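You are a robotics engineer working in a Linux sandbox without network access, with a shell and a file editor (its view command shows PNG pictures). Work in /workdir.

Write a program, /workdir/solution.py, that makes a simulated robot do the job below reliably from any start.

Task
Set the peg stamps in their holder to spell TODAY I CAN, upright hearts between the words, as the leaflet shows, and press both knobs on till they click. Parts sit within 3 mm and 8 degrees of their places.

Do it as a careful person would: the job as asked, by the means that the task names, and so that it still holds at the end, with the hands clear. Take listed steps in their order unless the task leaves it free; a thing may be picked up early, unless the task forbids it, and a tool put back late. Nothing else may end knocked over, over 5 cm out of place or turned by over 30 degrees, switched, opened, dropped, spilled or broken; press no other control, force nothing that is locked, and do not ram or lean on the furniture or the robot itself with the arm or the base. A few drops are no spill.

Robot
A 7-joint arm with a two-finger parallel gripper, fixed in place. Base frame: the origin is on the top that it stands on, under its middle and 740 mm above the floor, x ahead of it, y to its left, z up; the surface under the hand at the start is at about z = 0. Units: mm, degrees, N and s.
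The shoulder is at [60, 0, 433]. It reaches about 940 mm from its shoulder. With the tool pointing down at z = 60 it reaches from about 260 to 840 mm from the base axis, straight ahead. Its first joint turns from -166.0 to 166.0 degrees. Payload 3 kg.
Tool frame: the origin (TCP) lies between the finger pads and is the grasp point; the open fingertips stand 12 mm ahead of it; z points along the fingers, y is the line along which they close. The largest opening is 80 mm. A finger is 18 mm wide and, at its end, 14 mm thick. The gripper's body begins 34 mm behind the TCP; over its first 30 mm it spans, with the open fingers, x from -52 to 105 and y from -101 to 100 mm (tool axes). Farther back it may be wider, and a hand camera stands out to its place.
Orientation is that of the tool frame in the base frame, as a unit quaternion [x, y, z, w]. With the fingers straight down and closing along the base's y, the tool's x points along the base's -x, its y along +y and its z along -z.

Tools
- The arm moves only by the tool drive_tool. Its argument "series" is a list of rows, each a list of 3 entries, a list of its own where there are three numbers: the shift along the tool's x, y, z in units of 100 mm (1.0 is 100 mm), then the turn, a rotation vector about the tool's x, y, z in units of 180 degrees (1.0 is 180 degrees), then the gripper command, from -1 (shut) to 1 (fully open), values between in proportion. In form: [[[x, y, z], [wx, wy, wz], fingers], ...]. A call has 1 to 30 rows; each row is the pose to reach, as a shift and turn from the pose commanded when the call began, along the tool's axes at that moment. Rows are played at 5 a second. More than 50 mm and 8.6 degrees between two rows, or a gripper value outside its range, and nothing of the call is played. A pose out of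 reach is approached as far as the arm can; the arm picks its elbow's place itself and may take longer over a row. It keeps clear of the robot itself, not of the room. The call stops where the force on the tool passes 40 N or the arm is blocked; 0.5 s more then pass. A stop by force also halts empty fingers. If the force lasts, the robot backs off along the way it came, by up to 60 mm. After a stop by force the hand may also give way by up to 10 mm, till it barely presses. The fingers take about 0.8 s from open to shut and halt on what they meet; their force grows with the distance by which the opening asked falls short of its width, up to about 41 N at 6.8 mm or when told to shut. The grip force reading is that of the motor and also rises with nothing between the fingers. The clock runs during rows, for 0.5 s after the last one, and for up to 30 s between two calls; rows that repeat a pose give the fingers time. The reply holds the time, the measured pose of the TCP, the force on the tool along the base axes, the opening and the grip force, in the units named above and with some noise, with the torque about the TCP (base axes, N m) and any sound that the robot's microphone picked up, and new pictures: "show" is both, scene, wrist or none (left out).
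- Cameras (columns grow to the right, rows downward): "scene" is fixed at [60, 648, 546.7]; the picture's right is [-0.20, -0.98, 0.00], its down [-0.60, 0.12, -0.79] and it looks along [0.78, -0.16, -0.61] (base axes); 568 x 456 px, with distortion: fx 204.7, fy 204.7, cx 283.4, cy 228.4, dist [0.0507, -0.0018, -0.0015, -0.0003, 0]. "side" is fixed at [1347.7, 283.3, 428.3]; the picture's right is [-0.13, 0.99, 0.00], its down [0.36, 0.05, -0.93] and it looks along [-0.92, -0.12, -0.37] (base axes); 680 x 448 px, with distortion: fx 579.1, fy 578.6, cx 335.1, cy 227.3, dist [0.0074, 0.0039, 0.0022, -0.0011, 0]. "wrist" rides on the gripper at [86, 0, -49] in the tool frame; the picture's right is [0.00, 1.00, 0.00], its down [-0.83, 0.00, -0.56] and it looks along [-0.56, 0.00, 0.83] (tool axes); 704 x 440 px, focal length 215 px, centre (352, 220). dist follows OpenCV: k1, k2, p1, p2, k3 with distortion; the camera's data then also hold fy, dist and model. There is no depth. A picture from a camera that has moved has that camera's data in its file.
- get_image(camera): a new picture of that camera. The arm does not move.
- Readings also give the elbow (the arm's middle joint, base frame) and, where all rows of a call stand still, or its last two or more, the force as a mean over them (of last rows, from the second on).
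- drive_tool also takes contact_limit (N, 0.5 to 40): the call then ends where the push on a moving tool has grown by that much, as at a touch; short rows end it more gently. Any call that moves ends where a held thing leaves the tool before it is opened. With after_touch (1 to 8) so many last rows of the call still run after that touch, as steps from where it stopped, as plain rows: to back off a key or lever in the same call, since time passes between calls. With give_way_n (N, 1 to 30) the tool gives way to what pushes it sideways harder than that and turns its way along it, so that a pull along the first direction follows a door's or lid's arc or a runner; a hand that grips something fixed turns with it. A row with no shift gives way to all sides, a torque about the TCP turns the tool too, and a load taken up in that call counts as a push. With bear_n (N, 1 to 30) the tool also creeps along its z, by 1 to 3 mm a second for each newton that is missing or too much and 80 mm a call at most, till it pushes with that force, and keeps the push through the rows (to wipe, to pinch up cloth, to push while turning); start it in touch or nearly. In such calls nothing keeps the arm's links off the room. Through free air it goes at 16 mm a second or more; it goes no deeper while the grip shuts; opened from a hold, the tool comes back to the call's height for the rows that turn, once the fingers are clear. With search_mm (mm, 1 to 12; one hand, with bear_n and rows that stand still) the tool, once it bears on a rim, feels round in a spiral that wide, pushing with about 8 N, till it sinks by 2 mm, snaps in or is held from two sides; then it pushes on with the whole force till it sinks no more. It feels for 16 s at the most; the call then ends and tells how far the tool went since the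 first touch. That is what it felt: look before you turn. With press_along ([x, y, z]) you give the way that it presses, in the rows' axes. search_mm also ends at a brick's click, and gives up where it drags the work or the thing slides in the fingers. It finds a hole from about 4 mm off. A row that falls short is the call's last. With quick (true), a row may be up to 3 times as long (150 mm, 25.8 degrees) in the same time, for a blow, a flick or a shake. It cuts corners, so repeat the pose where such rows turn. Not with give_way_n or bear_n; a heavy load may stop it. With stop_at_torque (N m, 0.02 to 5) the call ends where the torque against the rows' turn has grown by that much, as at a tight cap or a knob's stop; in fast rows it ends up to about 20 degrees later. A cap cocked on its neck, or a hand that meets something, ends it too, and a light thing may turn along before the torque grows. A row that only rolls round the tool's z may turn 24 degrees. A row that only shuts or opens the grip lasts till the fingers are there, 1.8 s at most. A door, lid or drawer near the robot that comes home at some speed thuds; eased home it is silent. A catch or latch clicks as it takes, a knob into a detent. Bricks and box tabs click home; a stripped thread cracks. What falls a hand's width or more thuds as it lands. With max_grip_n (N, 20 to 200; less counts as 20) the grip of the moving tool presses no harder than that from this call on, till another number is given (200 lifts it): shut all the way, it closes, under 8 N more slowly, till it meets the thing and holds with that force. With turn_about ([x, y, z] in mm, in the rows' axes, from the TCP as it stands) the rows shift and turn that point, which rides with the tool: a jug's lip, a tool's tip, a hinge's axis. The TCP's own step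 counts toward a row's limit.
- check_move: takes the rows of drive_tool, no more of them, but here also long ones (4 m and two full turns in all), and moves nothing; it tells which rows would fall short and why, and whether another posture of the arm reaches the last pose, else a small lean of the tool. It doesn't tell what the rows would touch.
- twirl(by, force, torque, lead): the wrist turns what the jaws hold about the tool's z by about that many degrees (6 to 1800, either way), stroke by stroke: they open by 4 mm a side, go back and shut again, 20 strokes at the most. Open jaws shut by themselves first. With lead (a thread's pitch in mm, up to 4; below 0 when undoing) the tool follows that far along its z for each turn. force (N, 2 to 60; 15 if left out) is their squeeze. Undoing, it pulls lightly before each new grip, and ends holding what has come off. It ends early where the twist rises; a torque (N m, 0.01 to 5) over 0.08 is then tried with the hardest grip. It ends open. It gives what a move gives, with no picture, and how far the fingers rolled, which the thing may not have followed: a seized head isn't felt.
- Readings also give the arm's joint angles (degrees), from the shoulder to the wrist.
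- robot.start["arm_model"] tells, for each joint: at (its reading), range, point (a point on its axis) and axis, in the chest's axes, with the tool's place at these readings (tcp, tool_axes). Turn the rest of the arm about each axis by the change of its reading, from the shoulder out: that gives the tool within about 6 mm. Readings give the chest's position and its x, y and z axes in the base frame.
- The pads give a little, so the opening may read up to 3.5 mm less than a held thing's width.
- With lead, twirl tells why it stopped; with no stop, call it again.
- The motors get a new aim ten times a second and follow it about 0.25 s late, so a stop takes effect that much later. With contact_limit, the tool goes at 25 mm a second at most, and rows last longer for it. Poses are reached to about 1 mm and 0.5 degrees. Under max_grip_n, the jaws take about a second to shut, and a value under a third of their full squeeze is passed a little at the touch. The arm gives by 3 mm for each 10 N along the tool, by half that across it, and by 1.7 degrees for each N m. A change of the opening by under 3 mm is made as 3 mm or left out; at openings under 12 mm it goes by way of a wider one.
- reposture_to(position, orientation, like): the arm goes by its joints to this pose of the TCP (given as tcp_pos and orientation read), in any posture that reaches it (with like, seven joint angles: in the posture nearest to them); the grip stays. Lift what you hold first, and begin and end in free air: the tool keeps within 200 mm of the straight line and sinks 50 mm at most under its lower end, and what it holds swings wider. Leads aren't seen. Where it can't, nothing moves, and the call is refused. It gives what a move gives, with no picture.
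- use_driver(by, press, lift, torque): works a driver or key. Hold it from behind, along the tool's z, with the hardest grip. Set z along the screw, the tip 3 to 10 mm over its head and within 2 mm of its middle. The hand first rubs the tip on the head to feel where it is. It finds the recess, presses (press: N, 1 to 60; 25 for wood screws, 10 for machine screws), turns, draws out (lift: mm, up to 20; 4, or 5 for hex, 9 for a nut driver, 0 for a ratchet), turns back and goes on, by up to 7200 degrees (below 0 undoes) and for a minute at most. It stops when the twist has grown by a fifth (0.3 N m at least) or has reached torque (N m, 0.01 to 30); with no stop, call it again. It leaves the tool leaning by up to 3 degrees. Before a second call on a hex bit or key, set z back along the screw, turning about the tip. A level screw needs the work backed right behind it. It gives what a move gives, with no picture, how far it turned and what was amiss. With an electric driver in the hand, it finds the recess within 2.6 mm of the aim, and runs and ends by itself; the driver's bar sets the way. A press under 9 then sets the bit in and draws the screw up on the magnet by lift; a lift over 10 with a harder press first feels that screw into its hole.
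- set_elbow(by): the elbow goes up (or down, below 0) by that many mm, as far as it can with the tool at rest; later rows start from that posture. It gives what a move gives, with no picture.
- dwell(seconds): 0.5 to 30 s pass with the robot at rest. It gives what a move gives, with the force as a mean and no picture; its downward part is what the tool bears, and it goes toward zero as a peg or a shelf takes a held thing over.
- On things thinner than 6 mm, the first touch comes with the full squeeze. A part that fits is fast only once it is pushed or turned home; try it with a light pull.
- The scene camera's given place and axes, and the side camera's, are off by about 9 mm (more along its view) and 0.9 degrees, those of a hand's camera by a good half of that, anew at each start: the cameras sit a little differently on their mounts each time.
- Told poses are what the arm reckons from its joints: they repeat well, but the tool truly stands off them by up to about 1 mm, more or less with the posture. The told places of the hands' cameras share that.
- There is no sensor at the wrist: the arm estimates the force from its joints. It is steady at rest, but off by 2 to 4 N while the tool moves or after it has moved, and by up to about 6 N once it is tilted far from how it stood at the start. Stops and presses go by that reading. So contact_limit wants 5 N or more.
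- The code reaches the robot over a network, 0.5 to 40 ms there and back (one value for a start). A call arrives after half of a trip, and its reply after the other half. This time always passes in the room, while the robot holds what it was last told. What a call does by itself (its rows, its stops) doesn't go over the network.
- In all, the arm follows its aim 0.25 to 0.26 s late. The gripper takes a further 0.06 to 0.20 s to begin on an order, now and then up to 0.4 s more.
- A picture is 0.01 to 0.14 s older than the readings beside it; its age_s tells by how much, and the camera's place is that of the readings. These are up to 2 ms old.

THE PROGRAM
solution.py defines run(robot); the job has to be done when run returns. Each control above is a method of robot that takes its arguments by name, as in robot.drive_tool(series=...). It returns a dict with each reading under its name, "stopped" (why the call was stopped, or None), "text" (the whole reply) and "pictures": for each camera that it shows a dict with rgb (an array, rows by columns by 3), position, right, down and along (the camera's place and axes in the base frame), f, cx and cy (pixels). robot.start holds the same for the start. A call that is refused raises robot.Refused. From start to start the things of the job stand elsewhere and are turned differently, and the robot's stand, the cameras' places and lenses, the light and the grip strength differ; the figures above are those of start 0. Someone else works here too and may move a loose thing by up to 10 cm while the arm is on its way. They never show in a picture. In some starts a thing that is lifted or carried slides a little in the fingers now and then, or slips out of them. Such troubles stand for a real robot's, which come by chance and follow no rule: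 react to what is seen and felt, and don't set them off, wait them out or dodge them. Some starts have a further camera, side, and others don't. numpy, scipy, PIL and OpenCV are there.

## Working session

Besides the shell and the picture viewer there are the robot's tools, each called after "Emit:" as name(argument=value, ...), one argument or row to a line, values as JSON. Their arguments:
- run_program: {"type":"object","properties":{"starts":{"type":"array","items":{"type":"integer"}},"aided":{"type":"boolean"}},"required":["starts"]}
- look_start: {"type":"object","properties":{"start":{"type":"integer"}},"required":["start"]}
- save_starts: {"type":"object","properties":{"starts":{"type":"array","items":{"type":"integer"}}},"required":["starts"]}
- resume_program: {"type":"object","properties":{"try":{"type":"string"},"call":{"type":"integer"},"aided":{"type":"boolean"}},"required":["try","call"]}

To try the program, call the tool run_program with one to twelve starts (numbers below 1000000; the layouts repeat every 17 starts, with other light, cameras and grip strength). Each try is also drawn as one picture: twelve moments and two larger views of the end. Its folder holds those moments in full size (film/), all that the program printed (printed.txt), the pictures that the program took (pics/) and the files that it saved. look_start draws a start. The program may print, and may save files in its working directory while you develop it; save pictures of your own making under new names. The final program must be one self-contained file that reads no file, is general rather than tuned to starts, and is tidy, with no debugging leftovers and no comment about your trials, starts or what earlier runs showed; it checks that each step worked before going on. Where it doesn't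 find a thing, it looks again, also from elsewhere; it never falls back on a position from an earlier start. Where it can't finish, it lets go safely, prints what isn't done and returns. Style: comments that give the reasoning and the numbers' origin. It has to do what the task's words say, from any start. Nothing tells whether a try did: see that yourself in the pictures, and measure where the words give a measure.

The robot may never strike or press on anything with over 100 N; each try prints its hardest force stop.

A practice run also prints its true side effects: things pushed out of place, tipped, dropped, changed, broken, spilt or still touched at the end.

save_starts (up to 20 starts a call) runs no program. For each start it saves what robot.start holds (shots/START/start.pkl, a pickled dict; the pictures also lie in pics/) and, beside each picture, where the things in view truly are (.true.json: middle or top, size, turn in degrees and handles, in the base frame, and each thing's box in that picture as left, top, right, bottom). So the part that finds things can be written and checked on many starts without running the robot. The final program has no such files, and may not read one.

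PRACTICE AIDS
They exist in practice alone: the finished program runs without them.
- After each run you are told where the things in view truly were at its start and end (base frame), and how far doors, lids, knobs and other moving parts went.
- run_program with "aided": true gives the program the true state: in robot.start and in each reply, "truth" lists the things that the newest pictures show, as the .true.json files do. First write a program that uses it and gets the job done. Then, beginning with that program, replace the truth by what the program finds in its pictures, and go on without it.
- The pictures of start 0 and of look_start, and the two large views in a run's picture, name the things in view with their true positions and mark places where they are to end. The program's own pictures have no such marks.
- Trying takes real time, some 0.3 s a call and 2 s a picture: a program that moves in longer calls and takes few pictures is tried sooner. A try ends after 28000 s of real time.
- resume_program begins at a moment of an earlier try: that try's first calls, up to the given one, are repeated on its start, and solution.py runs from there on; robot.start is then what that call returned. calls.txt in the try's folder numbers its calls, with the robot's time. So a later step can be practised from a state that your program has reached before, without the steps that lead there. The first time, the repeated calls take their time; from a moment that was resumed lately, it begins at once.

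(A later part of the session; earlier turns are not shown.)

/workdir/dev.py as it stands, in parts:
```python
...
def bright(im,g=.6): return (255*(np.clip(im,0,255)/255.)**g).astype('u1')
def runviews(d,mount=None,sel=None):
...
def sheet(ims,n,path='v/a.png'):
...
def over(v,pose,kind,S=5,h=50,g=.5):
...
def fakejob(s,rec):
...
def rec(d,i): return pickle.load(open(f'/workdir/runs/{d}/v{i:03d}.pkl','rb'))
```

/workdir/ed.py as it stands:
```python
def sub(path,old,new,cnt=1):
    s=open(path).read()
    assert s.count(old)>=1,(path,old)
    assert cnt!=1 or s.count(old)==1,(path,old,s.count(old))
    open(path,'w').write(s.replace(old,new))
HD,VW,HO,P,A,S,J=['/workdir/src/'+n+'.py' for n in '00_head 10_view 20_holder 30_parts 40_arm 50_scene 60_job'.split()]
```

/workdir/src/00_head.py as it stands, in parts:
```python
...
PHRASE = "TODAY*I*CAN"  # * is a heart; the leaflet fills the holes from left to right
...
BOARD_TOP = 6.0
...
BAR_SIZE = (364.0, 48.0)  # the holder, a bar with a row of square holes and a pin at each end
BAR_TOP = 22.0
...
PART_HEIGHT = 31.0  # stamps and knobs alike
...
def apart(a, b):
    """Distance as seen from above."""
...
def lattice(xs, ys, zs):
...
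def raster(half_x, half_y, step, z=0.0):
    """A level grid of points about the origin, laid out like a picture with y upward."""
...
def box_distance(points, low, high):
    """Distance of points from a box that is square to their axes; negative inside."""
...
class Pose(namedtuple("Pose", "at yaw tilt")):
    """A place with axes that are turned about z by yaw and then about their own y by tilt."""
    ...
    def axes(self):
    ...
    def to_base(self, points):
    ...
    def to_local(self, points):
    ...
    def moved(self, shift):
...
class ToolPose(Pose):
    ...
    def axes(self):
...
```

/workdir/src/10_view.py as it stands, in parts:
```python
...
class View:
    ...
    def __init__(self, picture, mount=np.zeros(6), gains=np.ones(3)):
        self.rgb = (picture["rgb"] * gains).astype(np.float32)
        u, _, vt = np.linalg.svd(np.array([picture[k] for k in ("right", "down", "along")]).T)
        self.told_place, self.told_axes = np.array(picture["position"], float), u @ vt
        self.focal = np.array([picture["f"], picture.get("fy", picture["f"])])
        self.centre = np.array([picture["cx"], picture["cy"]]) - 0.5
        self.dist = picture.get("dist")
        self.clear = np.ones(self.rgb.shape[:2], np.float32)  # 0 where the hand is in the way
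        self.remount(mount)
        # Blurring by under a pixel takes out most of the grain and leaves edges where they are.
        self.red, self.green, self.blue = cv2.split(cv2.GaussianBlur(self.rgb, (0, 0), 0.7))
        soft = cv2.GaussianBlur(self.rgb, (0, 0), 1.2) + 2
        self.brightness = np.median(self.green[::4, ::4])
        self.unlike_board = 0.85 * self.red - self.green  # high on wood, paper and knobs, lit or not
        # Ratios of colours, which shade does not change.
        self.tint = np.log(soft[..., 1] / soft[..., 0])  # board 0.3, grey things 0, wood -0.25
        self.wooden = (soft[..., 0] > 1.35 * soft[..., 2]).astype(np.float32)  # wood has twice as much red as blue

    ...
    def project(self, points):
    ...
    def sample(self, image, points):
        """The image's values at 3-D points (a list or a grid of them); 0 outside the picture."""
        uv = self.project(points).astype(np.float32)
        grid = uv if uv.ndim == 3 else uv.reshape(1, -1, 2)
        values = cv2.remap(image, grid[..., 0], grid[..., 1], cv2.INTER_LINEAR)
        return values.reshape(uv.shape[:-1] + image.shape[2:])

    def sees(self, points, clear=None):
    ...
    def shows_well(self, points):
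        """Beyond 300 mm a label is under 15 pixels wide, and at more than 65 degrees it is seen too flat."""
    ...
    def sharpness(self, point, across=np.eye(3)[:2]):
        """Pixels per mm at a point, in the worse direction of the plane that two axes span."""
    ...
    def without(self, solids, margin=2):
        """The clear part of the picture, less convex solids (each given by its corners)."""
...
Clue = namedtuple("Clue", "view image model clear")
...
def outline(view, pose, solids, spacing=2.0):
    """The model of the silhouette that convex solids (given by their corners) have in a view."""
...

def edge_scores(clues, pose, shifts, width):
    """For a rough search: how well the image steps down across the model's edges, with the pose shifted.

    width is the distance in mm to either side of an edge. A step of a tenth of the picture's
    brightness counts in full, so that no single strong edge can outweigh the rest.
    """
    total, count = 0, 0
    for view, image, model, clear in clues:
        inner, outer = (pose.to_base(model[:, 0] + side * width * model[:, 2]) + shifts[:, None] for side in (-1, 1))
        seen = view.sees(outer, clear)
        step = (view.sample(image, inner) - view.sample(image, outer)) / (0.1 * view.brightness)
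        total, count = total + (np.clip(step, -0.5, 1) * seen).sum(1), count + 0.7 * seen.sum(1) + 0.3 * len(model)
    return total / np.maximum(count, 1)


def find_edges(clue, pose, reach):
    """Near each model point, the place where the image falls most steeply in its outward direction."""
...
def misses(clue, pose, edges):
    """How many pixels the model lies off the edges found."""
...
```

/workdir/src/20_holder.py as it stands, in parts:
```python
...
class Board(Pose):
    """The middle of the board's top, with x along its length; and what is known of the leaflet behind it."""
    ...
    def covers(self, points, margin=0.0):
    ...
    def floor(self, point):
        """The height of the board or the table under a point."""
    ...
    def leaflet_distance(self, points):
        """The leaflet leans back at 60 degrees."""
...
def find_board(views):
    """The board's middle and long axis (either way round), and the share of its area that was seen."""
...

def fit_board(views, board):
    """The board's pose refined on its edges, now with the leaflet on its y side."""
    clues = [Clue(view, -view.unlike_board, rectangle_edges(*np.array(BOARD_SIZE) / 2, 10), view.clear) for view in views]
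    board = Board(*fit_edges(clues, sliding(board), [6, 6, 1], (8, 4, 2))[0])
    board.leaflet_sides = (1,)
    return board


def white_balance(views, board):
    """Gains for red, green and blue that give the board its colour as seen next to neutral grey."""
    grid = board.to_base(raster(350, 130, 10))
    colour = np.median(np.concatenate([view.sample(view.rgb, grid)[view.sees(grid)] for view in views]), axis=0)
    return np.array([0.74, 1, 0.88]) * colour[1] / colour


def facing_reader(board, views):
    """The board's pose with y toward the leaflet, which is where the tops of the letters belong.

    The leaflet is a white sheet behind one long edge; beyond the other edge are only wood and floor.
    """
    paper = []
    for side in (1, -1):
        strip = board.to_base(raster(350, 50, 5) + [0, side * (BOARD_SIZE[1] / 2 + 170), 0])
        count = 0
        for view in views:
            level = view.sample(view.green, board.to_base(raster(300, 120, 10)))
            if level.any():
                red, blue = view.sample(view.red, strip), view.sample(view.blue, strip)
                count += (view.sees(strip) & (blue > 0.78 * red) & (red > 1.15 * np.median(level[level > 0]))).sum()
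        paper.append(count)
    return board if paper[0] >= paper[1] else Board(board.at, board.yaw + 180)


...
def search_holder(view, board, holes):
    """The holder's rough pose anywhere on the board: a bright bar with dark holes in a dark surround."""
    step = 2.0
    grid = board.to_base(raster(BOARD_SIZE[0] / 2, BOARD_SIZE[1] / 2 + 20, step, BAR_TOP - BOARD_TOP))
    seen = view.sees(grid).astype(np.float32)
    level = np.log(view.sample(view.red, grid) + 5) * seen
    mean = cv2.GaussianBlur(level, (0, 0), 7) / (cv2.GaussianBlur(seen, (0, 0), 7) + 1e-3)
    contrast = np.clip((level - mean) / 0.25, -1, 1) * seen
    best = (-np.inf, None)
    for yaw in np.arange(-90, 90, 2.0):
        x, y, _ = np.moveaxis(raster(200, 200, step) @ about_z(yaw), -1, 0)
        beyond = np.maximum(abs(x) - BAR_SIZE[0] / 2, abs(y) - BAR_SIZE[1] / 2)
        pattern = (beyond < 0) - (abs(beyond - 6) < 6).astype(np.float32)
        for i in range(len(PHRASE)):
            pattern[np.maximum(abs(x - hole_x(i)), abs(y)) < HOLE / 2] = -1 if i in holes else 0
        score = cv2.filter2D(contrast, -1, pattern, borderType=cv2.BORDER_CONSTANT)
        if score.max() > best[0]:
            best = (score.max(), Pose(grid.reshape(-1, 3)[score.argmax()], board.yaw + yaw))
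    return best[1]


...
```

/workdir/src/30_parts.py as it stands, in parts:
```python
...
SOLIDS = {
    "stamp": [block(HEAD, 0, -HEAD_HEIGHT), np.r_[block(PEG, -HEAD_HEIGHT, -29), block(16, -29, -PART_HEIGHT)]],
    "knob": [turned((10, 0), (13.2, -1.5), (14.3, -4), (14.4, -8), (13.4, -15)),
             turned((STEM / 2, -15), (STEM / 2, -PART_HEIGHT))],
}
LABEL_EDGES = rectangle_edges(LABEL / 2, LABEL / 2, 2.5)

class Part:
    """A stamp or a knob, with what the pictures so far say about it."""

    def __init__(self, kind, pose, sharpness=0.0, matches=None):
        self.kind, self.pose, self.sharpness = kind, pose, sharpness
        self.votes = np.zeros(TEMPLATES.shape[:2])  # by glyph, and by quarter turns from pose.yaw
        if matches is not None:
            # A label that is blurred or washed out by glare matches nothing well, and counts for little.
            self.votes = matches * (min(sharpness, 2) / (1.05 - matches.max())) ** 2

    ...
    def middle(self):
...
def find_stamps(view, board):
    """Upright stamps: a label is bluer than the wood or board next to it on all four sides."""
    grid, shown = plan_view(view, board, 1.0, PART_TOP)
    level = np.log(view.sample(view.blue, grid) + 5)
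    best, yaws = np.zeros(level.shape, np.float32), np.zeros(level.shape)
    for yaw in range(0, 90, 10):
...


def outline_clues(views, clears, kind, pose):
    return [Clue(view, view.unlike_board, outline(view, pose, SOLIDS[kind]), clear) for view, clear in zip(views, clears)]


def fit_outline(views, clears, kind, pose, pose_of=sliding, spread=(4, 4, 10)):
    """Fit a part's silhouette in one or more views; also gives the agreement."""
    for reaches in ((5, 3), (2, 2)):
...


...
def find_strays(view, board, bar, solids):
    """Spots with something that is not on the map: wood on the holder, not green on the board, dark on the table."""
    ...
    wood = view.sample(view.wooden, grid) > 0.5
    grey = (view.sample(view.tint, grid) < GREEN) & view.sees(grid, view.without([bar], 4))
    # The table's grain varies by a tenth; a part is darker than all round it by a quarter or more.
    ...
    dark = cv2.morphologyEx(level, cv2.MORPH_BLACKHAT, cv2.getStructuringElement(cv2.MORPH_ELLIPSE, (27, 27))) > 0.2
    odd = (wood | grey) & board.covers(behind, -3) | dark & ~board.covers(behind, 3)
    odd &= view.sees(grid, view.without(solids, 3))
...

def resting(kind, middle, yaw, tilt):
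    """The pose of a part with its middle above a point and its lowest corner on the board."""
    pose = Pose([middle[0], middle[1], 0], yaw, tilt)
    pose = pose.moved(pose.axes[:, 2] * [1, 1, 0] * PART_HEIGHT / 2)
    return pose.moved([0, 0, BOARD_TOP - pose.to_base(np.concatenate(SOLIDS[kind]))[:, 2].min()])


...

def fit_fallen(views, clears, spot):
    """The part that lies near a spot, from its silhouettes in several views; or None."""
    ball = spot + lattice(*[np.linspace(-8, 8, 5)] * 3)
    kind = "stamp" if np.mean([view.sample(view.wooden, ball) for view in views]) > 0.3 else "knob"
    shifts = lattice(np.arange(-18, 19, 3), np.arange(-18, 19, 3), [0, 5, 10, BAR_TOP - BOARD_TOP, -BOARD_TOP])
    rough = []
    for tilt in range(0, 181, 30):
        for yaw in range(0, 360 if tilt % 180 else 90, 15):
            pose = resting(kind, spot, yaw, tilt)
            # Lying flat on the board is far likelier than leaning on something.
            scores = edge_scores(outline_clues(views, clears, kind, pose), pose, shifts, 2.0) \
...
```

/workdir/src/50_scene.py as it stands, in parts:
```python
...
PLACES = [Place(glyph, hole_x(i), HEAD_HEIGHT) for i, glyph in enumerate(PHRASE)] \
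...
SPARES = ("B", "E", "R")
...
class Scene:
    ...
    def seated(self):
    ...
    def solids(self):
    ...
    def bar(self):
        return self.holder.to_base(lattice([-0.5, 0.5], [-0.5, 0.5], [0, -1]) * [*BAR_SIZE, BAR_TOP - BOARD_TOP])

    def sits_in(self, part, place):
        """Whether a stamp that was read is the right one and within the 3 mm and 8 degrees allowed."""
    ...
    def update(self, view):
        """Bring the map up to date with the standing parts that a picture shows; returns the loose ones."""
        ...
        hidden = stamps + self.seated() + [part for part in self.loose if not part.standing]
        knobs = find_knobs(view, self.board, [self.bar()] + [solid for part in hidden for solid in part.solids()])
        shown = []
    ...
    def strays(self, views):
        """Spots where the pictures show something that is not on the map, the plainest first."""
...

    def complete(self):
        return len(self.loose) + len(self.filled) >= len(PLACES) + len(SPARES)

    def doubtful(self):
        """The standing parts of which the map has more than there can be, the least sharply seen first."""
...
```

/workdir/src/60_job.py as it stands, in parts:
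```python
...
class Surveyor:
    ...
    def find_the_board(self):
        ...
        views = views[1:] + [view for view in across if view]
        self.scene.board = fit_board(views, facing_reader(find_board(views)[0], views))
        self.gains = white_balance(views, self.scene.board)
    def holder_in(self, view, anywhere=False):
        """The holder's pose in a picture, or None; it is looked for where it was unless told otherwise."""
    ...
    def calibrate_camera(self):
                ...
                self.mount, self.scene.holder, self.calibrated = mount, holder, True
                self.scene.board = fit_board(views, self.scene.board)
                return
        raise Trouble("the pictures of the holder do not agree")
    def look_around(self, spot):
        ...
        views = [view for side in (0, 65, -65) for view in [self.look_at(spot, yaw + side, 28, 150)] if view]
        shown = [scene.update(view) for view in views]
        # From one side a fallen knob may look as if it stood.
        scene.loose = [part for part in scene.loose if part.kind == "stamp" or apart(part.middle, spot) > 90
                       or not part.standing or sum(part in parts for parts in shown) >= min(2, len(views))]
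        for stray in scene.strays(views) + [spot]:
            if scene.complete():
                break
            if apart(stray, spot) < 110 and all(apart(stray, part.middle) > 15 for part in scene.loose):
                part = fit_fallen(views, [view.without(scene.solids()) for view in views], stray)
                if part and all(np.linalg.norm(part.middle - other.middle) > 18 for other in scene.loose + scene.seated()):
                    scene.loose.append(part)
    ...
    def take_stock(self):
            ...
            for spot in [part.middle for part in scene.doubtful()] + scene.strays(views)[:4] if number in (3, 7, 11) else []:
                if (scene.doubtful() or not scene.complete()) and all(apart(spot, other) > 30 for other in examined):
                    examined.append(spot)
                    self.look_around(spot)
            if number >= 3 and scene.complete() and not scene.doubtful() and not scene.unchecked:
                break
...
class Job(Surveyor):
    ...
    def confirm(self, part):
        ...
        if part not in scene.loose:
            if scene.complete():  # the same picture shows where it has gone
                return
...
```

```bash
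cd /workdir && python3 - <<'E'
from ed import *
s=open(HO).read()
a=s.index('def fit_board'); b=s.index('def white_balance')
open(HO,'w').write(s[:a]+s[b:])
sub(HO,"    return board if paper[0] >= paper[1] else Board(board.at, board.yaw + 180)\n","""    board = Board(board.at, board.yaw + (0 if paper[0] >= paper[1] else 180))
    board.leaflet_sides = (1,)
    return board
""")
sub(J,"fit_board(views, facing_reader(find_board(views)[0], views))","facing_reader(find_board(views)[0], views)")
sub(J,'''                self.scene.board = fit_board(views, self.scene.board)
''','')
sub(P,"board.covers(behind, -3) | dark & ~board.covers(behind, 3)","board.covers(behind, -6) | dark & ~board.covers(behind, 3)")

# ---- fallen parts on the board or the table
sub(P,'''def outline_clues(views, clears, kind, pose):
    return [Clue(view, view.unlike_board, outline(view, pose, SOLIDS[kind]), clear) for view, clear in zip(views, clears)]
''','''def outline_clues(views, clears, kind, pose):
    """On the board a part shows by its colour; lower down, on the table, by being darker."""
    on_board = lowest(kind, pose) > BOARD_TOP / 2
    return [Clue(view, view.unlike_board if on_board else -view.red, outline(view, pose, SOLIDS[kind]), clear)
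            for view, clear in zip(views, clears)]
''')
sub(P,'''def resting(kind, middle, yaw, tilt):
    """The pose of a part with its middle above a point and its lowest corner on the board."""
    pose = Pose([middle[0], middle[1], 0], yaw, tilt)
    pose = pose.moved(pose.axes[:, 2] * [1, 1, 0] * PART_HEIGHT / 2)
    return pose.moved([0, 0, BOARD_TOP - pose.to_base(np.concatenate(SOLIDS[kind]))[:, 2].min()])
''','''def resting(kind, middle, yaw, tilt, floor=BOARD_TOP):
    """The pose of a part with its middle above a point and its lowest corner at the floor's height."""
    pose = Pose([middle[0], middle[1], 0], yaw, tilt)
    pose = pose.moved(pose.axes[:, 2] * [1, 1, 0] * PART_HEIGHT / 2)
    return pose.moved([0, 0, floor - lowest(kind, pose)])
''')
sub(P,'''class Part:
''','''def lowest(kind, pose):
    return pose.to_base(np.concatenate(SOLIDS[kind]))[:, 2].min()


class Part:
''')
sub(P,'''def fit_fallen(views, clears, spot):
    """The part that lies near a spot, from its silhouettes in several views; or None."""
    ball = spot + lattice(*[np.linspace(-8, 8, 5)] * 3)
    kind = "stamp" if np.mean([view.sample(view.wooden, ball) for view in views]) > 0.3 else "knob"
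    shifts = lattice(np.arange(-18, 19, 3), np.arange(-18, 19, 3), [0, 5, 10, BAR_TOP - BOARD_TOP, -BOARD_TOP])
''','''def fit_fallen(views, clears, kind, spot, floor):
    """The part of a kind that lies near a spot, from its silhouettes in several views; or None."""
    wood = np.mean([view.sample(view.wooden, spot + lattice(*[np.linspace(-8, 8, 5)] * 3)) for view in views])
    if wood < 0.25 if kind == "stamp" else wood > 0.7:
        return None
    shifts = lattice(np.arange(-18, 19, 3), np.arange(-18, 19, 3), [0, 5, 10, BAR_TOP - BOARD_TOP] if floor else [0])
''')
sub(P,"pose = resting(kind, spot, yaw, tilt)\n","pose = resting(kind, spot, yaw, tilt, floor)\n")
sub(S,'''    def complete(self):
        return len(self.loose) + len(self.filled) >= len(PLACES) + len(SPARES)
''','''    def missing(self):
        """The kinds of which the map has fewer than the kit."""
        kinds = [part.kind for part in self.loose + self.seated()]
        return [kind for kind, count in (("stamp", len(PHRASE) + len(SPARES)), ("knob", 2)) if kinds.count(kind) < count]
''')
sub(J,'''        shown = [scene.update(view) for view in views]
''','''        if views and scene.holder_is_near(spot):
            scene.holder = self.holder_in(views[0]) or scene.holder
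        shown = [scene.update(view) for view in views]
''')
sub(J,'''        for stray in scene.strays(views) + [spot]:
            if scene.complete():
                break
            if apart(stray, spot) < 110 and all(apart(stray, part.middle) > 15 for part in scene.loose):
                part = fit_fallen(views, [view.without(scene.solids()) for view in views], stray)
''','''        for stray, kind in product(scene.strays(views) + [spot], scene.missing()):
            if kind in scene.missing() and apart(stray, spot) < 130 \\
                    and all(apart(stray, part.middle) > 15 for part in scene.loose):
                part = fit_fallen(views, [view.without(scene.solids()) for view in views], kind, stray,
                                  scene.board.floor(stray))
''')
sub(J,"if views and scene.holder_is_near(spot):","if views and scene.holder_distance(spot) < 30:")
sub(S,'''    def sits_in(self''','''    def holder_distance(self, points):
        """Distance from the bar, as seen from above."""
        return box_distance(self.holder.to_local(points)[..., :2], -np.array(BAR_SIZE) / 2, np.array(BAR_SIZE) / 2)

    def sits_in(self''')
sub(J,"if (scene.doubtful() or not scene.complete()) and","if (scene.doubtful() or scene.missing()) and")
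sub(J,"if number >= 3 and scene.complete() and not scene.doubtful() and not scene.unchecked:","if number >= 3 and not (scene.missing() or scene.doubtful() or scene.unchecked):")
sub(J,"            if scene.complete():  # the same","            if not scene.missing():  # the same")
E
grep -n "complete" src/*.py
cat > t25.py <<'E'
from dev import *
V=runviews('012_start3',sel=[33,34,35])[33:36]; j=fakejob(3,V[0].rec); sc=j.scene
sc.filled={PLACES[0]}
for v in V: sc.update(v)
print([(p.name,p.middle.round()) for p in sc.loose]); print((sc.board.foot[20:-20:5]-165).astype(int))
for v in V: print([(round(float(s),2),p.round()) for s,p in find_strays(v,sc.board,sc.bar(),sc.solids())])
S=sc.strays(V); print(S)
import time; t=time.time()
p=fit_fallen(V,[v.without(sc.solids()) for v in V],'stamp',S[0],sc.board.floor(S[0])); print(time.time()-t)
print(p.pose,p.middle,[t for t in V[0].rec['truth'] if ' o ' in t['name']])
sheet([over(v,p.pose,'stamp',h=40) for v in V],3)
E
DBG=1 python3 t25.py
```

```text
[]
[ 0  0  0  0  0 85 85 85 85 85 85 85 85 85 80 75 70 70 65 50  0  0  0  0  0  0  0  0  0  0  0  0  0]
[(0.96, array([174.,  89.,  18.])), (0.94, array([224., 326.,  18.])), (0.9, array([268., 118.,  18.])), (0.63, array([320., 484.,  18.])), (0.52, array([181., 379.,  18.])), (0.51, array([142., 350.,  18.])), (0.44, array([391., 327.,  18.]))]
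[(0.99, array([389.,  99.,  18.])), (0.98, array([303., 214.,  18.])), (0.81, array([372., 298.,  18.])), (0.81, array([374., 299.,  18.])), (0.81, array([395., 276.,  18.])), (0.81, array([397., 277.,  18.])), (0.81, array([379., 258.,  18.])), (0.81, array([356., 281.,  18.])), (0.81, array([390., 317.,  18.])), (0.81, array([413., 295.,  18.])), (0.77, array([221., 340.,  18.])), (0.66, array([342.,  91.,  18.])), (0.52, array([202., 126.,  18.])), (0.49, array([120., 332.,  18.]))]
[(0.91, array([215., 321.,  18.])), (0.65, array([313., 479.,  18.])), (0.51, array([175., 375.,  18.])), (0.46, array([123., 335.,  18.])), (0.45, array([102., 313.,  18.])), (0.41, array([203., 399.,  18.]))]
[array([389.  ,  98.82,  17.5 ]), array([303.19, 214.47,  17.5 ]), array([173.9 ,  89.19,  17.5 ]), array([224.23, 326.44,  17.5 ]), array([268.09, 117.98,  17.5 ]), array([372.21, 297.92,  17.5 ]), array([395.29, 275.76,  17.5 ]), array([378.67, 258.44,  17.5 ]), array([355.59, 280.61,  17.5 ]), array([390.21, 316.68,  17.5 ]), array([413.3 , 294.51,  17.5 ]), array([342.49,  90.79,  17.5 ]), array([313.36, 478.61,  17.5 ]), array([201.73, 126.11,  17.5 ]), array([180.71, 379.3 ,  17.5 ]), array([141.7 , 350.21,  17.5 ]), array([119.72, 332.37,  17.5 ]), array([101.73, 313.04,  17.5 ]), array([203.24, 398.56,  17.5 ])]Traceback (most recent call last):
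  File "/workdir/t25.py", line 9, in <module>
    p=fit_fallen(V,[v.without(sc.solids()) for v in V],'stamp',S[0],sc.board.floor(S[0])); print(time.time()-t)
  File "/workdir/src/30_parts.py", line 256, in fit_fallen
    scores = edge_scores(outline_clues(views, clears, kind, pose), pose, shifts, 2.0) \
             ~~~~~~~~~~~^^^^^^^^^^^^^^^^^^^^^^^^^^^^^^^^^^^^^^^^^^^^^^^^^^^^^^^^^^^^^
  File "/workdir/src/10_view.py", line 134, in edge_scores
    seen = view.sees(outer, clear)
  File "/workdir/src/10_view.py", line 50, in sees
    return self.sample(self.clear if clear is None else clear, points) > 0.99
           ~~~~~~~~~~~^^^^^^^^^^^^^^^^^^^^^^^^^^^^^^^^^^^^^^^^^^^^^^^^
  File "/workdir/src/10_view.py", line 46, in sample
    values = cv2.remap(image, grid[..., 0], grid[..., 1], cv2.INTER_LINEAR)
cv2.error: OpenCV(4.12.0) /io/opencv/modules/imgproc/src/imgwarp.cpp:1703: error: (-215:Assertion failed) !_map1.empty() in function 'remap'
```

View /workdir/v/a.png

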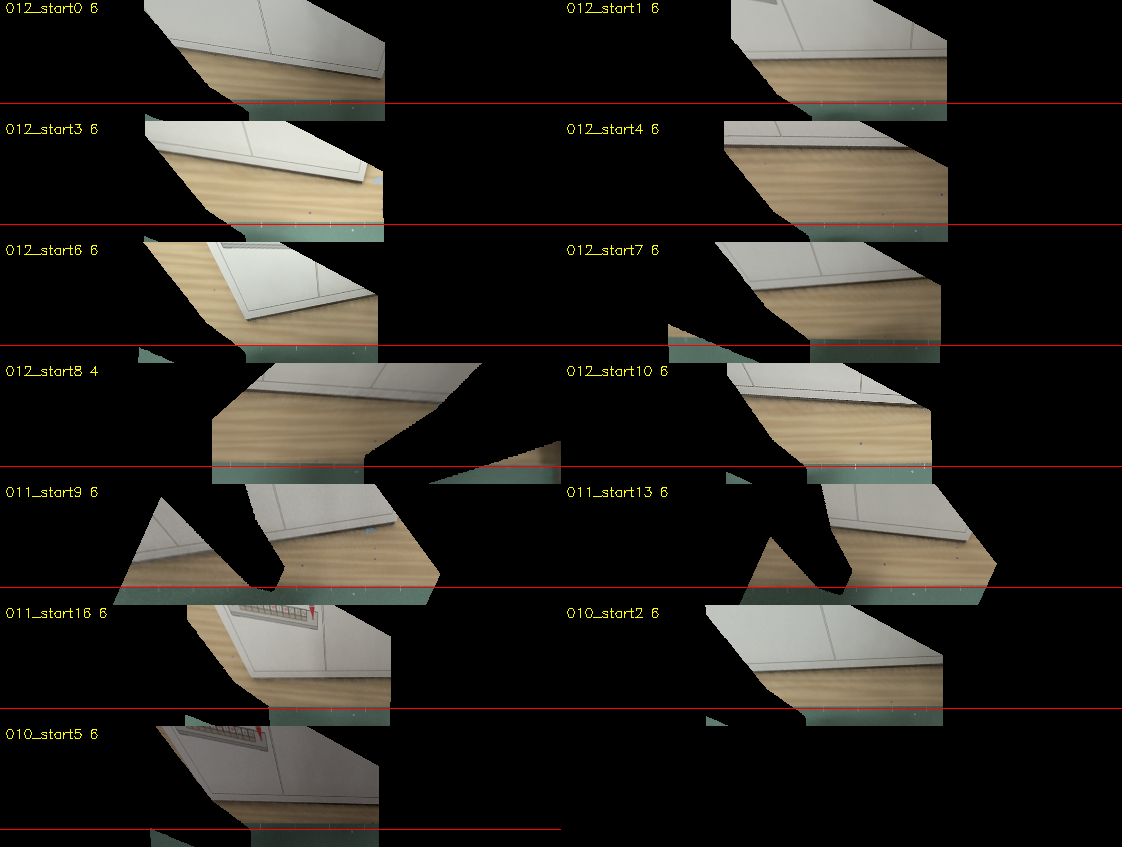

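```bash
cd /workdir && python3 - <<'E'
from ed import *
sub(S,'''        return self.holder.to_base(lattice([-0.5, 0.5], [-0.5, 0.5], [0, -1]) * [*BAR_SIZE, BAR_TOP - BOARD_TOP])
''','''        """The bar as short solids, since one end of it may be behind the camera."""
        ends, half = np.linspace(-BAR_SIZE[0] / 2, BAR_SIZE[0] / 2, 9), BAR_SIZE[1] / 2
        return [self.holder.to_base(lattice(xs, [-half, half], [0, BOARD_TOP - BAR_TOP])) for xs in zip(ends, ends[1:])]
''')
sub(S,"[self.bar()] + [solid","self.bar() + [solid")
sub(P,"view.without([bar], 4)","view.without(bar, 4)")
sub(P,"    odd = (wood | grey) & board.covers(behind, -6) | dark & ~board.covers(behind, 3)\n",
"    odd = (wood | grey) & board.covers(behind, -6) | dark & ~board.covers(behind, 3) & (board.leaflet_distance(behind) > 0)\n")
sub(VW,'''        uv = self.project(points).astype(np.float32)
        grid = uv if uv.ndim == 3 else uv.reshape(1, -1, 2)
''','''        uv = self.project(points).astype(np.float32)
        if not uv.size:
            return np.zeros(uv.shape[:-1])
        grid = uv if uv.ndim == 3 else uv.reshape(1, -1, 2)
''')
sub(P,'''            for view, clear in zip(views, clears)]
''','''            for view, clear in zip(views, clears) if view.sharpness(pose.at) > 0.2]
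''')
sub(P,'''def fit_fallen(views, clears, kind, spot, floor):
    """The part of a kind that lies near a spot, from its silhouettes in several views; or None."""
    wood = np.mean([view.sample(view.wooden, spot + lattice(*[np.linspace(-8, 8, 5)] * 3)) for view in views])
    if wood < 0.25 if kind == "stamp" else wood > 0.7:
        return None
''','''def fit_fallen(views, solids, kind, spot, floor):
    """The part of a kind that lies near a spot, from its silhouettes in two views or more; or None."""
    views = [view for view in views if view.shows_well(spot)]
    wood = [view.sample(view.wooden, spot + lattice(*[np.linspace(-8, 8, 5)] * 3)) for view in views]
    if len(views) < 2 or (np.mean(wood) < 0.25 if kind == "stamp" else np.mean(wood) > 0.7):
        return None
    clears = [view.without(solids) for view in views]
''')
sub(J,'''fit_fallen(views, [view.without(scene.solids()) for view in views], kind, stray,
                                  scene.board.floor(stray))''','''fit_fallen(views, scene.solids(), kind, stray, scene.board.floor(stray))''')
E
sed -i "s/fit_fallen(V,\[v.without(sc.solids()) for v in V\],'stamp',S\[0\],sc.board.floor(S\[0\]))/fit_fallen(V,sc.solids(),'stamp',np.array([224,326,17.5]),0)/" t25.py; DBG=1 python3 t25.py
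```

```text
[]
[ 0  0  0  0  0 85 85 85 85 85 85 85 85 85 80 75 70 70 65 50  0  0  0  0  0  0  0  0  0  0  0  0  0]
[(0.96, array([174.,  89.,  18.])), (0.94, array([224., 326.,  18.])), (0.9, array([268., 118.,  18.]))]
[(0.99, array([389.,  99.,  18.])), (0.77, array([221., 340.,  18.])), (0.66, array([342.,  91.,  18.])), (0.52, array([202., 126.,  18.]))]
[(0.91, array([215., 321.,  18.])), (0.44, array([316., 479.,  18.]))]
[array([389.  ,  98.82,  17.5 ]), array([173.9 ,  89.19,  17.5 ]), array([224.23, 326.44,  17.5 ]), array([268.09, 117.98,  17.5 ]), array([342.49,  90.79,  17.5 ]), array([201.73, 126.11,  17.5 ]), array([316.18, 478.67,  17.5 ])]
fallen? stamp [224.  326.   17.5] [(0.74, 45.0, 90.0), (0.72, 270.0, 90.0), (0.69, 210.0, 90.0), (0.69, 225.0, 60.0), (0.67, 45.0, 180.0), (0.67, 30.0, 60.0), (0.67, 240.0, 90.0), (0.67, 255.0, 90.0)] [0.37, 0.36, 0.4, 0.34, 0.38, 0.41, 0.42, 0.36] Pose(at=array([199.45, 323.27,  10.45]), yaw=239.19042639688317, tilt=87.21980811290774)
1.6833183765411377Traceback (most recent call last):
  File "/workdir/t25.py", line 10, in <module>
    print(p.pose,p.middle,[t for t in V[0].rec['truth'] if ' o ' in t['name']])
          ^^^^^^
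AttributeError: 'NoneType' object has no attribute 'pose'
```

View /workdir/v/a.png

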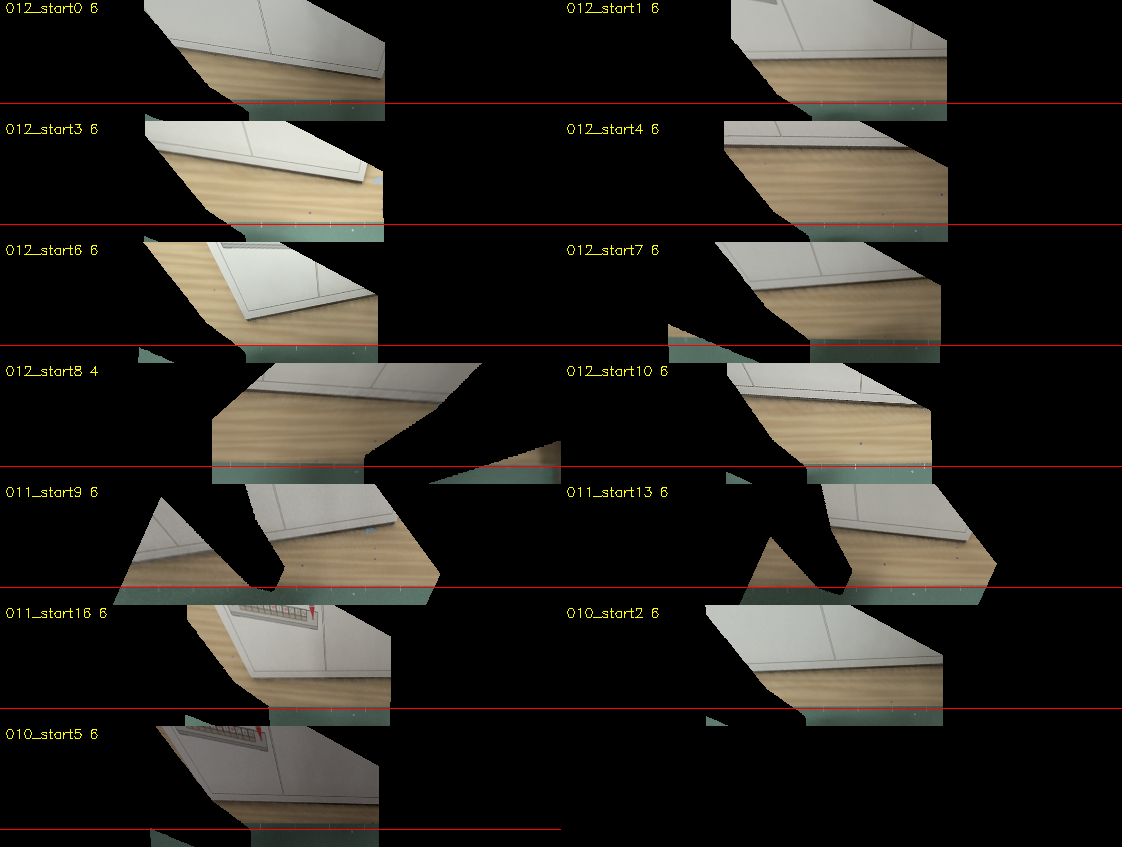

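```bash
cd /workdir && cat > t26.py <<'E'
from dev import *
V=runviews('012_start3',sel=[33,34,35])[33:36]
print([t for t in V[0].rec['truth'] if ' o ' in t['name']])
ims=[]
for v in V:
    u=v.project([203,340,12]).round().astype(int); h=45
    c=lambda im: cv2.resize(im[u[1]-h:u[1]+h,u[0]-h:u[0]+h],None,fx=3.5,fy=3.5,interpolation=cv2.INTER_CUBIC)
    def n(im):
        im=c(im); lo,hi=np.percentile(im,[1,99]); return np.repeat(np.clip((im-lo)/(hi-lo)*255,0,255).astype('u1')[...,None],3,2)
    ims+=[bright(c(v.rgb),.7),n(v.red),n(v.blue),n(np.log(v.blue/v.red))]
sheet(ims,4)
E
python3 t26.py
```

```text
[{'name': 'letter o stamp', 'centre': [203.0, 340.0, 12.0], 'size': [23.0, 23.0, 31.0], 'yaw': 31.0, 'tilt': 90, 'foot_top_z': [0.0, 23.0]}]
```

View /workdir/v/a.png

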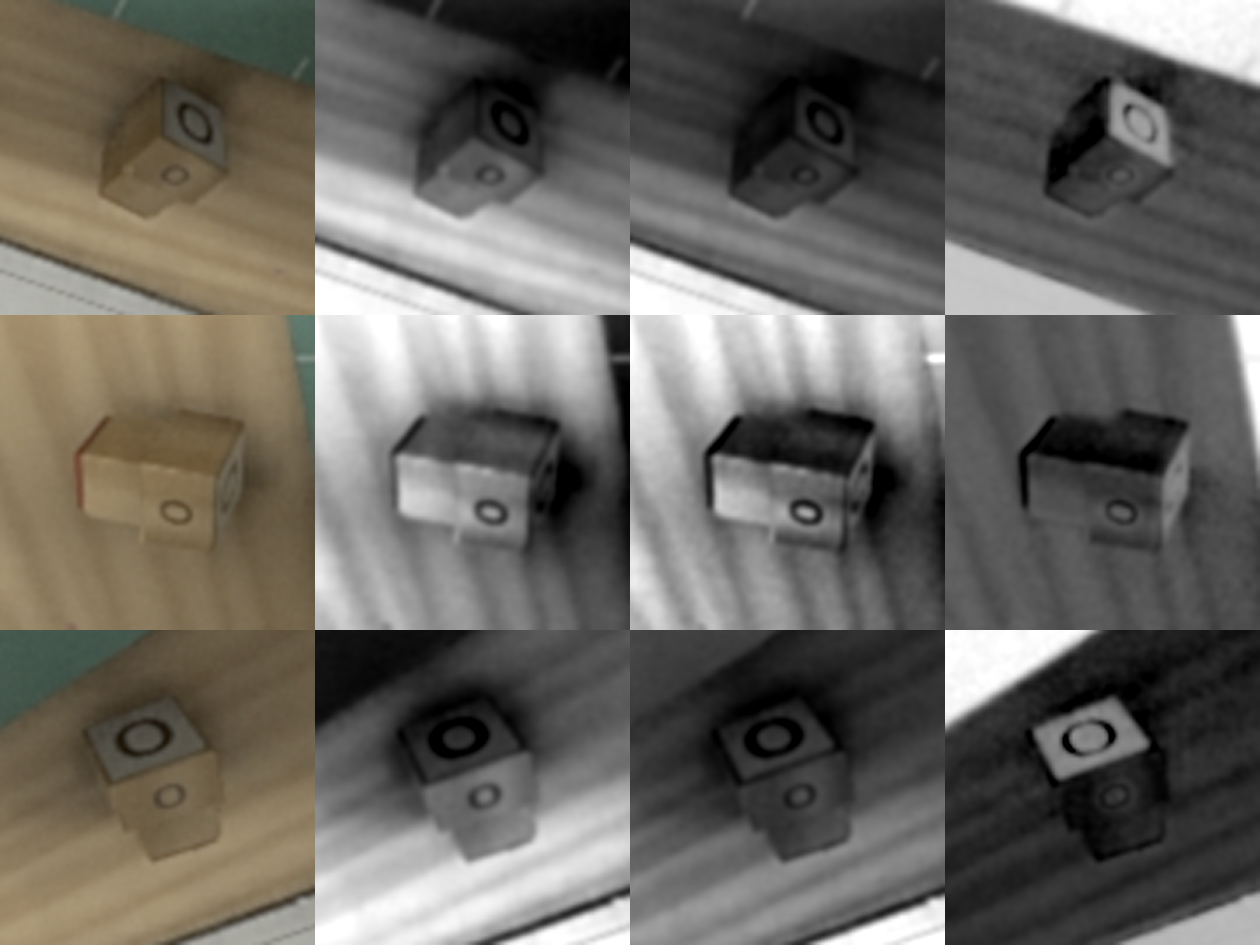

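```bash
cd /workdir && python3 - <<'E'
from ed import *
s=open(P).read()
a=s.index('def outline_clues'); b=s.index('def fit_outline')
open(P,'w').write(s[:a]+'''def outline_clues(views, clears, kind, pose):
    """On the board a part shows by its colour; lower down, on the wooden table, by being darker and by its label."""
    clues, on_board = [], lowest(kind, pose) > BOARD_TOP / 2
    for view, clear in zip(views, clears):
        clues.append(Clue(view, view.unlike_board if on_board else view.dark, outline(view, pose, SOLIDS[kind]), clear))
        eye = pose.to_local(view.place)
        if not on_board and kind == "stamp" and eye[2] > 0.3 * np.linalg.norm(eye):
            clues.append(Clue(view, view.unlike_wood, LABEL_EDGES, clear))
    return clues


'''+s[b:])
sub(VW,'''        # Ratios of colours''','''        self.unlike_wood, self.dark = 2 * self.blue - 1.2 * self.red, -2 * self.blue
        # Ratios of colours''')
sub(P,'''    shifts = lattice(np.arange(-18, 19, 3), np.arange(-18, 19, 3), [0, 5, 10, BAR_TOP - BOARD_TOP] if floor else [0])
''','''    if floor:  # it may lean on the holder or lie on top of it
        shifts = lattice(np.arange(-18, 19, 3), np.arange(-18, 19, 3), [0, 5, 10, BAR_TOP - BOARD_TOP])
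    else:  # the spot is as much the part's shadow as the part
        shifts = raster(30, 30, 2).reshape(-1, 3)
''')
sub(P,"    level = np.log(view.sample(view.red, grid) + 5)\n    dark =","    level = np.log(view.sample(view.blue, grid) + 5)\n    dark =")
E
DBG=1 python3 t25.py
```

```text
[]
[ 0  0  0  0  0 85 85 85 85 85 85 85 85 85 80 75 70 70 65 50  0  0  0  0  0  0  0  0  0  0  0  0  0]
[(0.96, array([174.,  89.,  18.])), (0.93, array([228., 328.,  18.])), (0.9, array([268., 118.,  18.])), (0.53, array([310., 471.,  18.]))]
[(0.99, array([389.,  99.,  18.])), (0.94, array([216., 320.,  18.])), (0.66, array([342.,  91.,  18.])), (0.63, array([255., 433.,  18.])), (0.52, array([202., 126.,  18.])), (0.46, array([146., 238.,  18.]))]
[(0.92, array([215., 313.,  18.])), (0.68, array([126., 292.,  18.])), (0.58, array([302., 464.,  18.])), (0.46, array([254., 425.,  18.]))]
[array([389.  ,  98.82,  17.5 ]), array([173.9 ,  89.19,  17.5 ]), array([216.16, 320.2 ,  17.5 ]), array([268.09, 117.98,  17.5 ]), array([126.2 , 292.32,  17.5 ]), array([342.49,  90.79,  17.5 ]), array([254.88, 432.73,  17.5 ]), array([302.33, 464.24,  17.5 ]), array([201.73, 126.11,  17.5 ]), array([145.69, 238.13,  17.5 ])]
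fallen? stamp [224.  326.   17.5] [(0.77, 210.0, 90.0), (0.74, 225.0, 90.0), (0.72, 195.0, 90.0), (0.72, 135.0, 60.0), (0.71, 240.0, 90.0), (0.71, 45.0, 120.0), (0.71, 210.0, 120.0), (0.7, 240.0, 120.0)] [0.35, 0.38, 0.4, 0.33, 0.36, 0.33, 0.42, 0.32] Pose(at=array([201.98, 327.23,  10.39]), yaw=212.40374033995562, tilt=116.95108663208961)
5.893469333648682Traceback (most recent call last):
  File "/workdir/t25.py", line 10, in <module>
    print(p.pose,p.middle,[t for t in V[0].rec['truth'] if ' o ' in t['name']])
          ^^^^^^
AttributeError: 'NoneType' object has no attribute 'pose'
```

```bash
cd /workdir && cat > t27.py <<'E'
from dev import *
V=runviews('012_start3',sel=[33,34,35])[33:36]
C=[v.clear for v in V]
p0=resting('stamp',[203,340],211,90,0)
ims=[over(v,p0,'stamp',h=40) for v in V]
p,sh=fit_outline(V,C,'stamp',p0,tumbling,(4,4,3,10,8)); print(p,sh,p.to_base([0,0,-15.5]))
ims+=[over(v,p,'stamp',h=40) for v in V]
for q in (p0,p):
  print(edge_scores(outline_clues(V,C,'stamp',q),q,np.zeros((1,3)),2.0),edge_scores(outline_clues(V,C,'stamp',q),q,np.zeros((1,3)),1.0))
  for c in outline_clues(V,C,'stamp',q):
    e=find_edges(c,q,2); print(len(c.model),e.seen.sum(),(e.weights>0).sum(),(abs(misses(c,q,e))[e.weights>0]<1).sum(),3*np.median(abs(c.image[::8,1::8]-c.image[::8,:-1:8])),c.view.brightness)
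sheet(ims,3)
E
python3 t27.py
```

```text
Pose(at=array([191.14, 336.06,   6.01]), yaw=199.17311566694647, tilt=112.0637130924707) 0.36597938144329895 [204.7  340.78  11.84]
[0.4] [0.31]
69 69 24 21 3.0581589 100.397934
69 69 18 6 3.6792068 118.81275
73 73 21 16 3.135704 104.39818
[0.51] [0.46]
66 66 41 30 3.0581589 100.397934
58 58 27 20 3.6792068 118.81275
70 70 30 22 3.135704 104.39818
```

View /workdir/v/a.png

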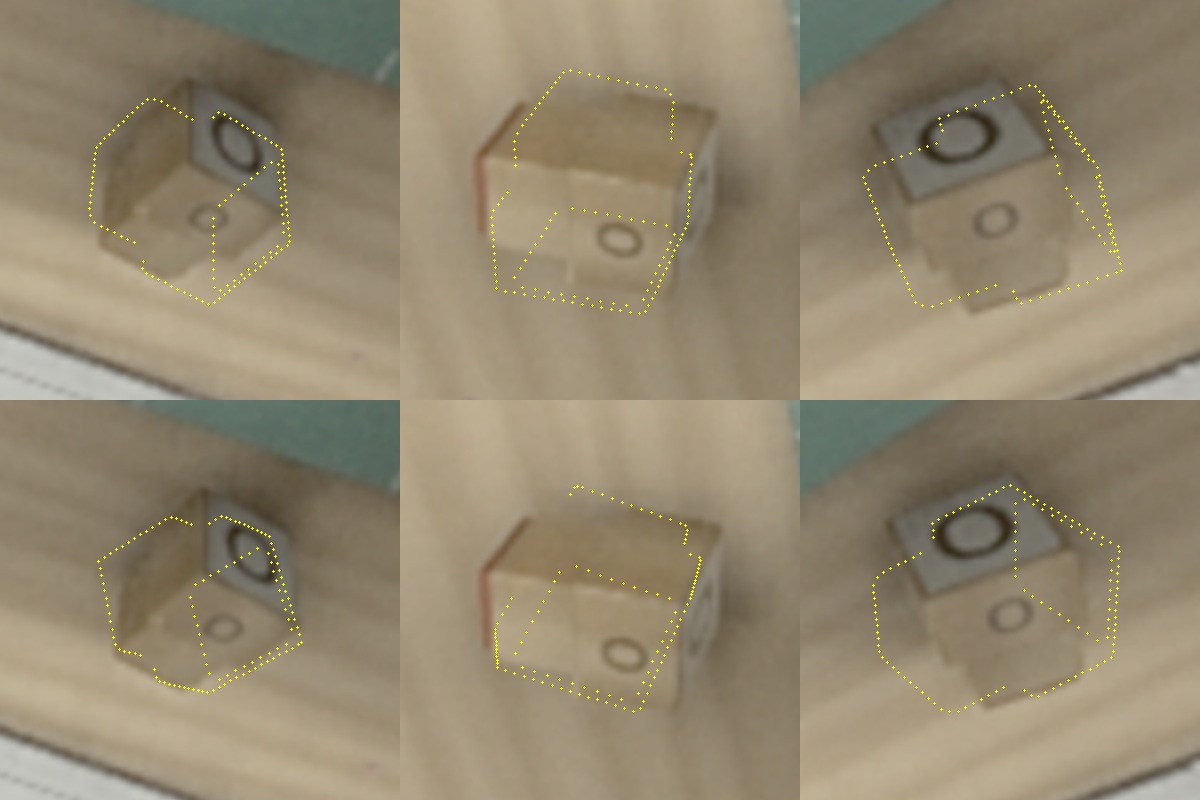

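```bash
cd /workdir && sed -i 's/\[203,340\],211/[203,340],301/' t27.py && python3 t27.py
```

```text
Pose(at=array([210.93, 326.7 ,  10.6 ]), yaw=301.2664997442783, tilt=91.01448717039231) 0.7007042253521126 [202.89 339.95  10.87]
[0.57] [0.61]
69 69 49 45 3.0581589 100.397934
36 36 36 35 1.7899189 100.397934
72 72 52 40 3.6792068 118.81275
71 71 52 45 3.135704 104.39818
36 36 36 30 1.8051109 104.39818
[0.55] [0.61]
69 69 48 46 3.0581589 100.397934
36 36 35 35 1.7899189 100.397934
72 72 52 40 3.6792068 118.81275
71 71 51 43 3.135704 104.39818
36 36 36 36 1.8051109 104.39818
```

View /workdir/v/a.png

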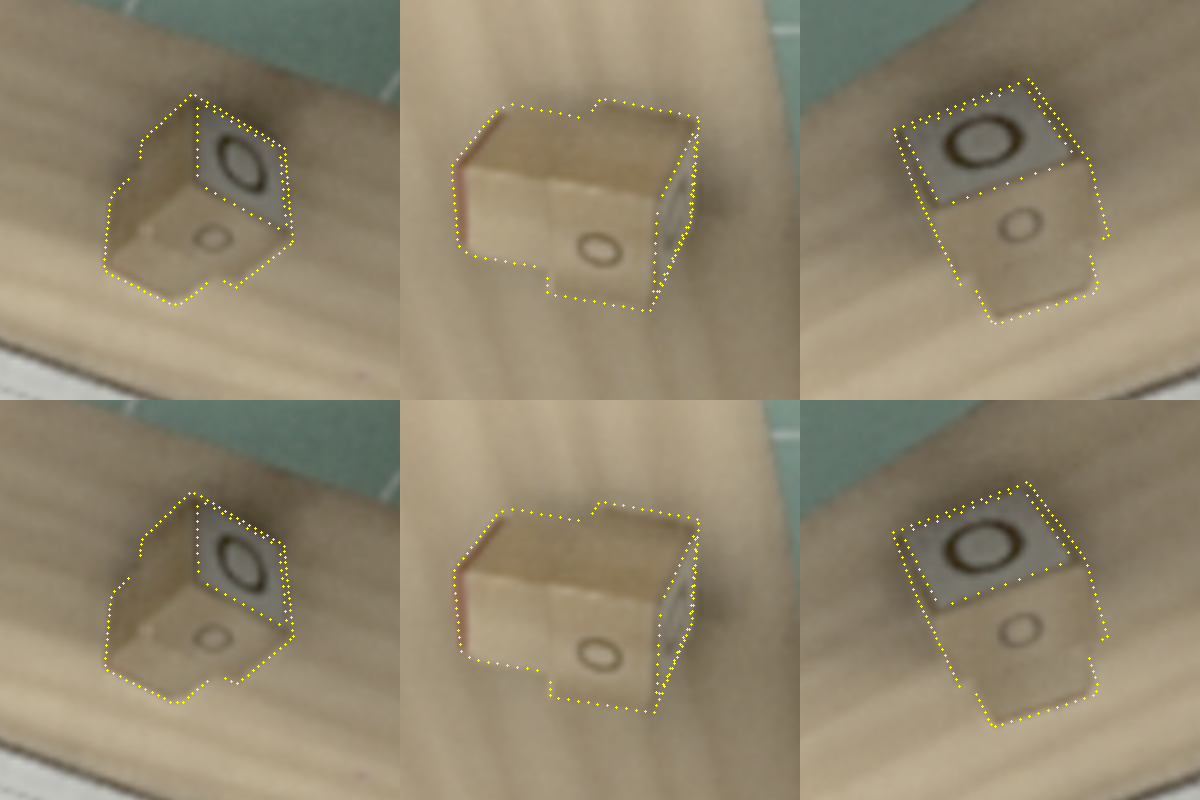

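```bash
cd /workdir && python3 - <<'E'
from ed import *
sub(VW,'''        self.unlike_wood, self.dark = 2 * self.blue - 1.2 * self.red, -2 * self.blue
''','''        self.unlike_wood = 2 * self.blue - 1.2 * self.red  # high on labels
        self.dark = 3 * (cv2.GaussianBlur(self.blue, (0, 0), 2.5) - self.blue)  # this leaves out soft shadows
''')
sub(P,'''        shifts = lattice(np.arange(-18, 19, 3), np.arange(-18, 19, 3), [0, 5, 10, BAR_TOP - BOARD_TOP])
''','''        steps = np.arange(-18, 19, 3)
        shifts, tilts, width = lattice(steps, steps, [0, 5, 10, BAR_TOP - BOARD_TOP]), range(0, 181, 30), 2.0
''')
sub(P,'''        shifts = raster(30, 30, 2).reshape(-1, 3)
''','''        shifts, tilts, width = raster(30, 30, 1.5).reshape(-1, 3), (0, 90, 180) if kind == "stamp" else (0, 70, 180), 1.0
''')
sub(P,"    for tilt in range(0, 181, 30):\n","    for tilt in tilts:\n")
sub(P,"pose, shifts, 2.0)","pose, shifts, width)")
E
DBG=1 python3 t25.py | tail -3
```

```text
fallen? stamp [224.  326.   17.5] [(0.63, 300.0, 90.0), (0.37, 120.0, 90.0), (0.35, 135.0, 90.0), (0.35, 30.0, 180.0), (0.34, 285.0, 90.0), (0.34, 315.0, 90.0), (0.32, 45.0, 180.0), (0.31, 270.0, 90.0)] [0.73, 0.38, 0.47, 0.39, 0.73, 0.72, 0.39, 0.33] Pose(at=array([210.89, 326.72,  10.55]), yaw=301.30172701259204, tilt=90.98944635611807)
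3.061110019683838
Pose(at=array([210.89, 326.72,  10.55]), yaw=301.30172701259204, tilt=90.98944635611807) [202.84 339.96  10.82] [{'name': 'letter o stamp', 'centre': [203.0, 340.0, 12.0], 'size': [23.0, 23.0, 31.0], 'yaw': 31.0, 'tilt': 90, 'foot_top_z': [0.0, 23.0]}]
```

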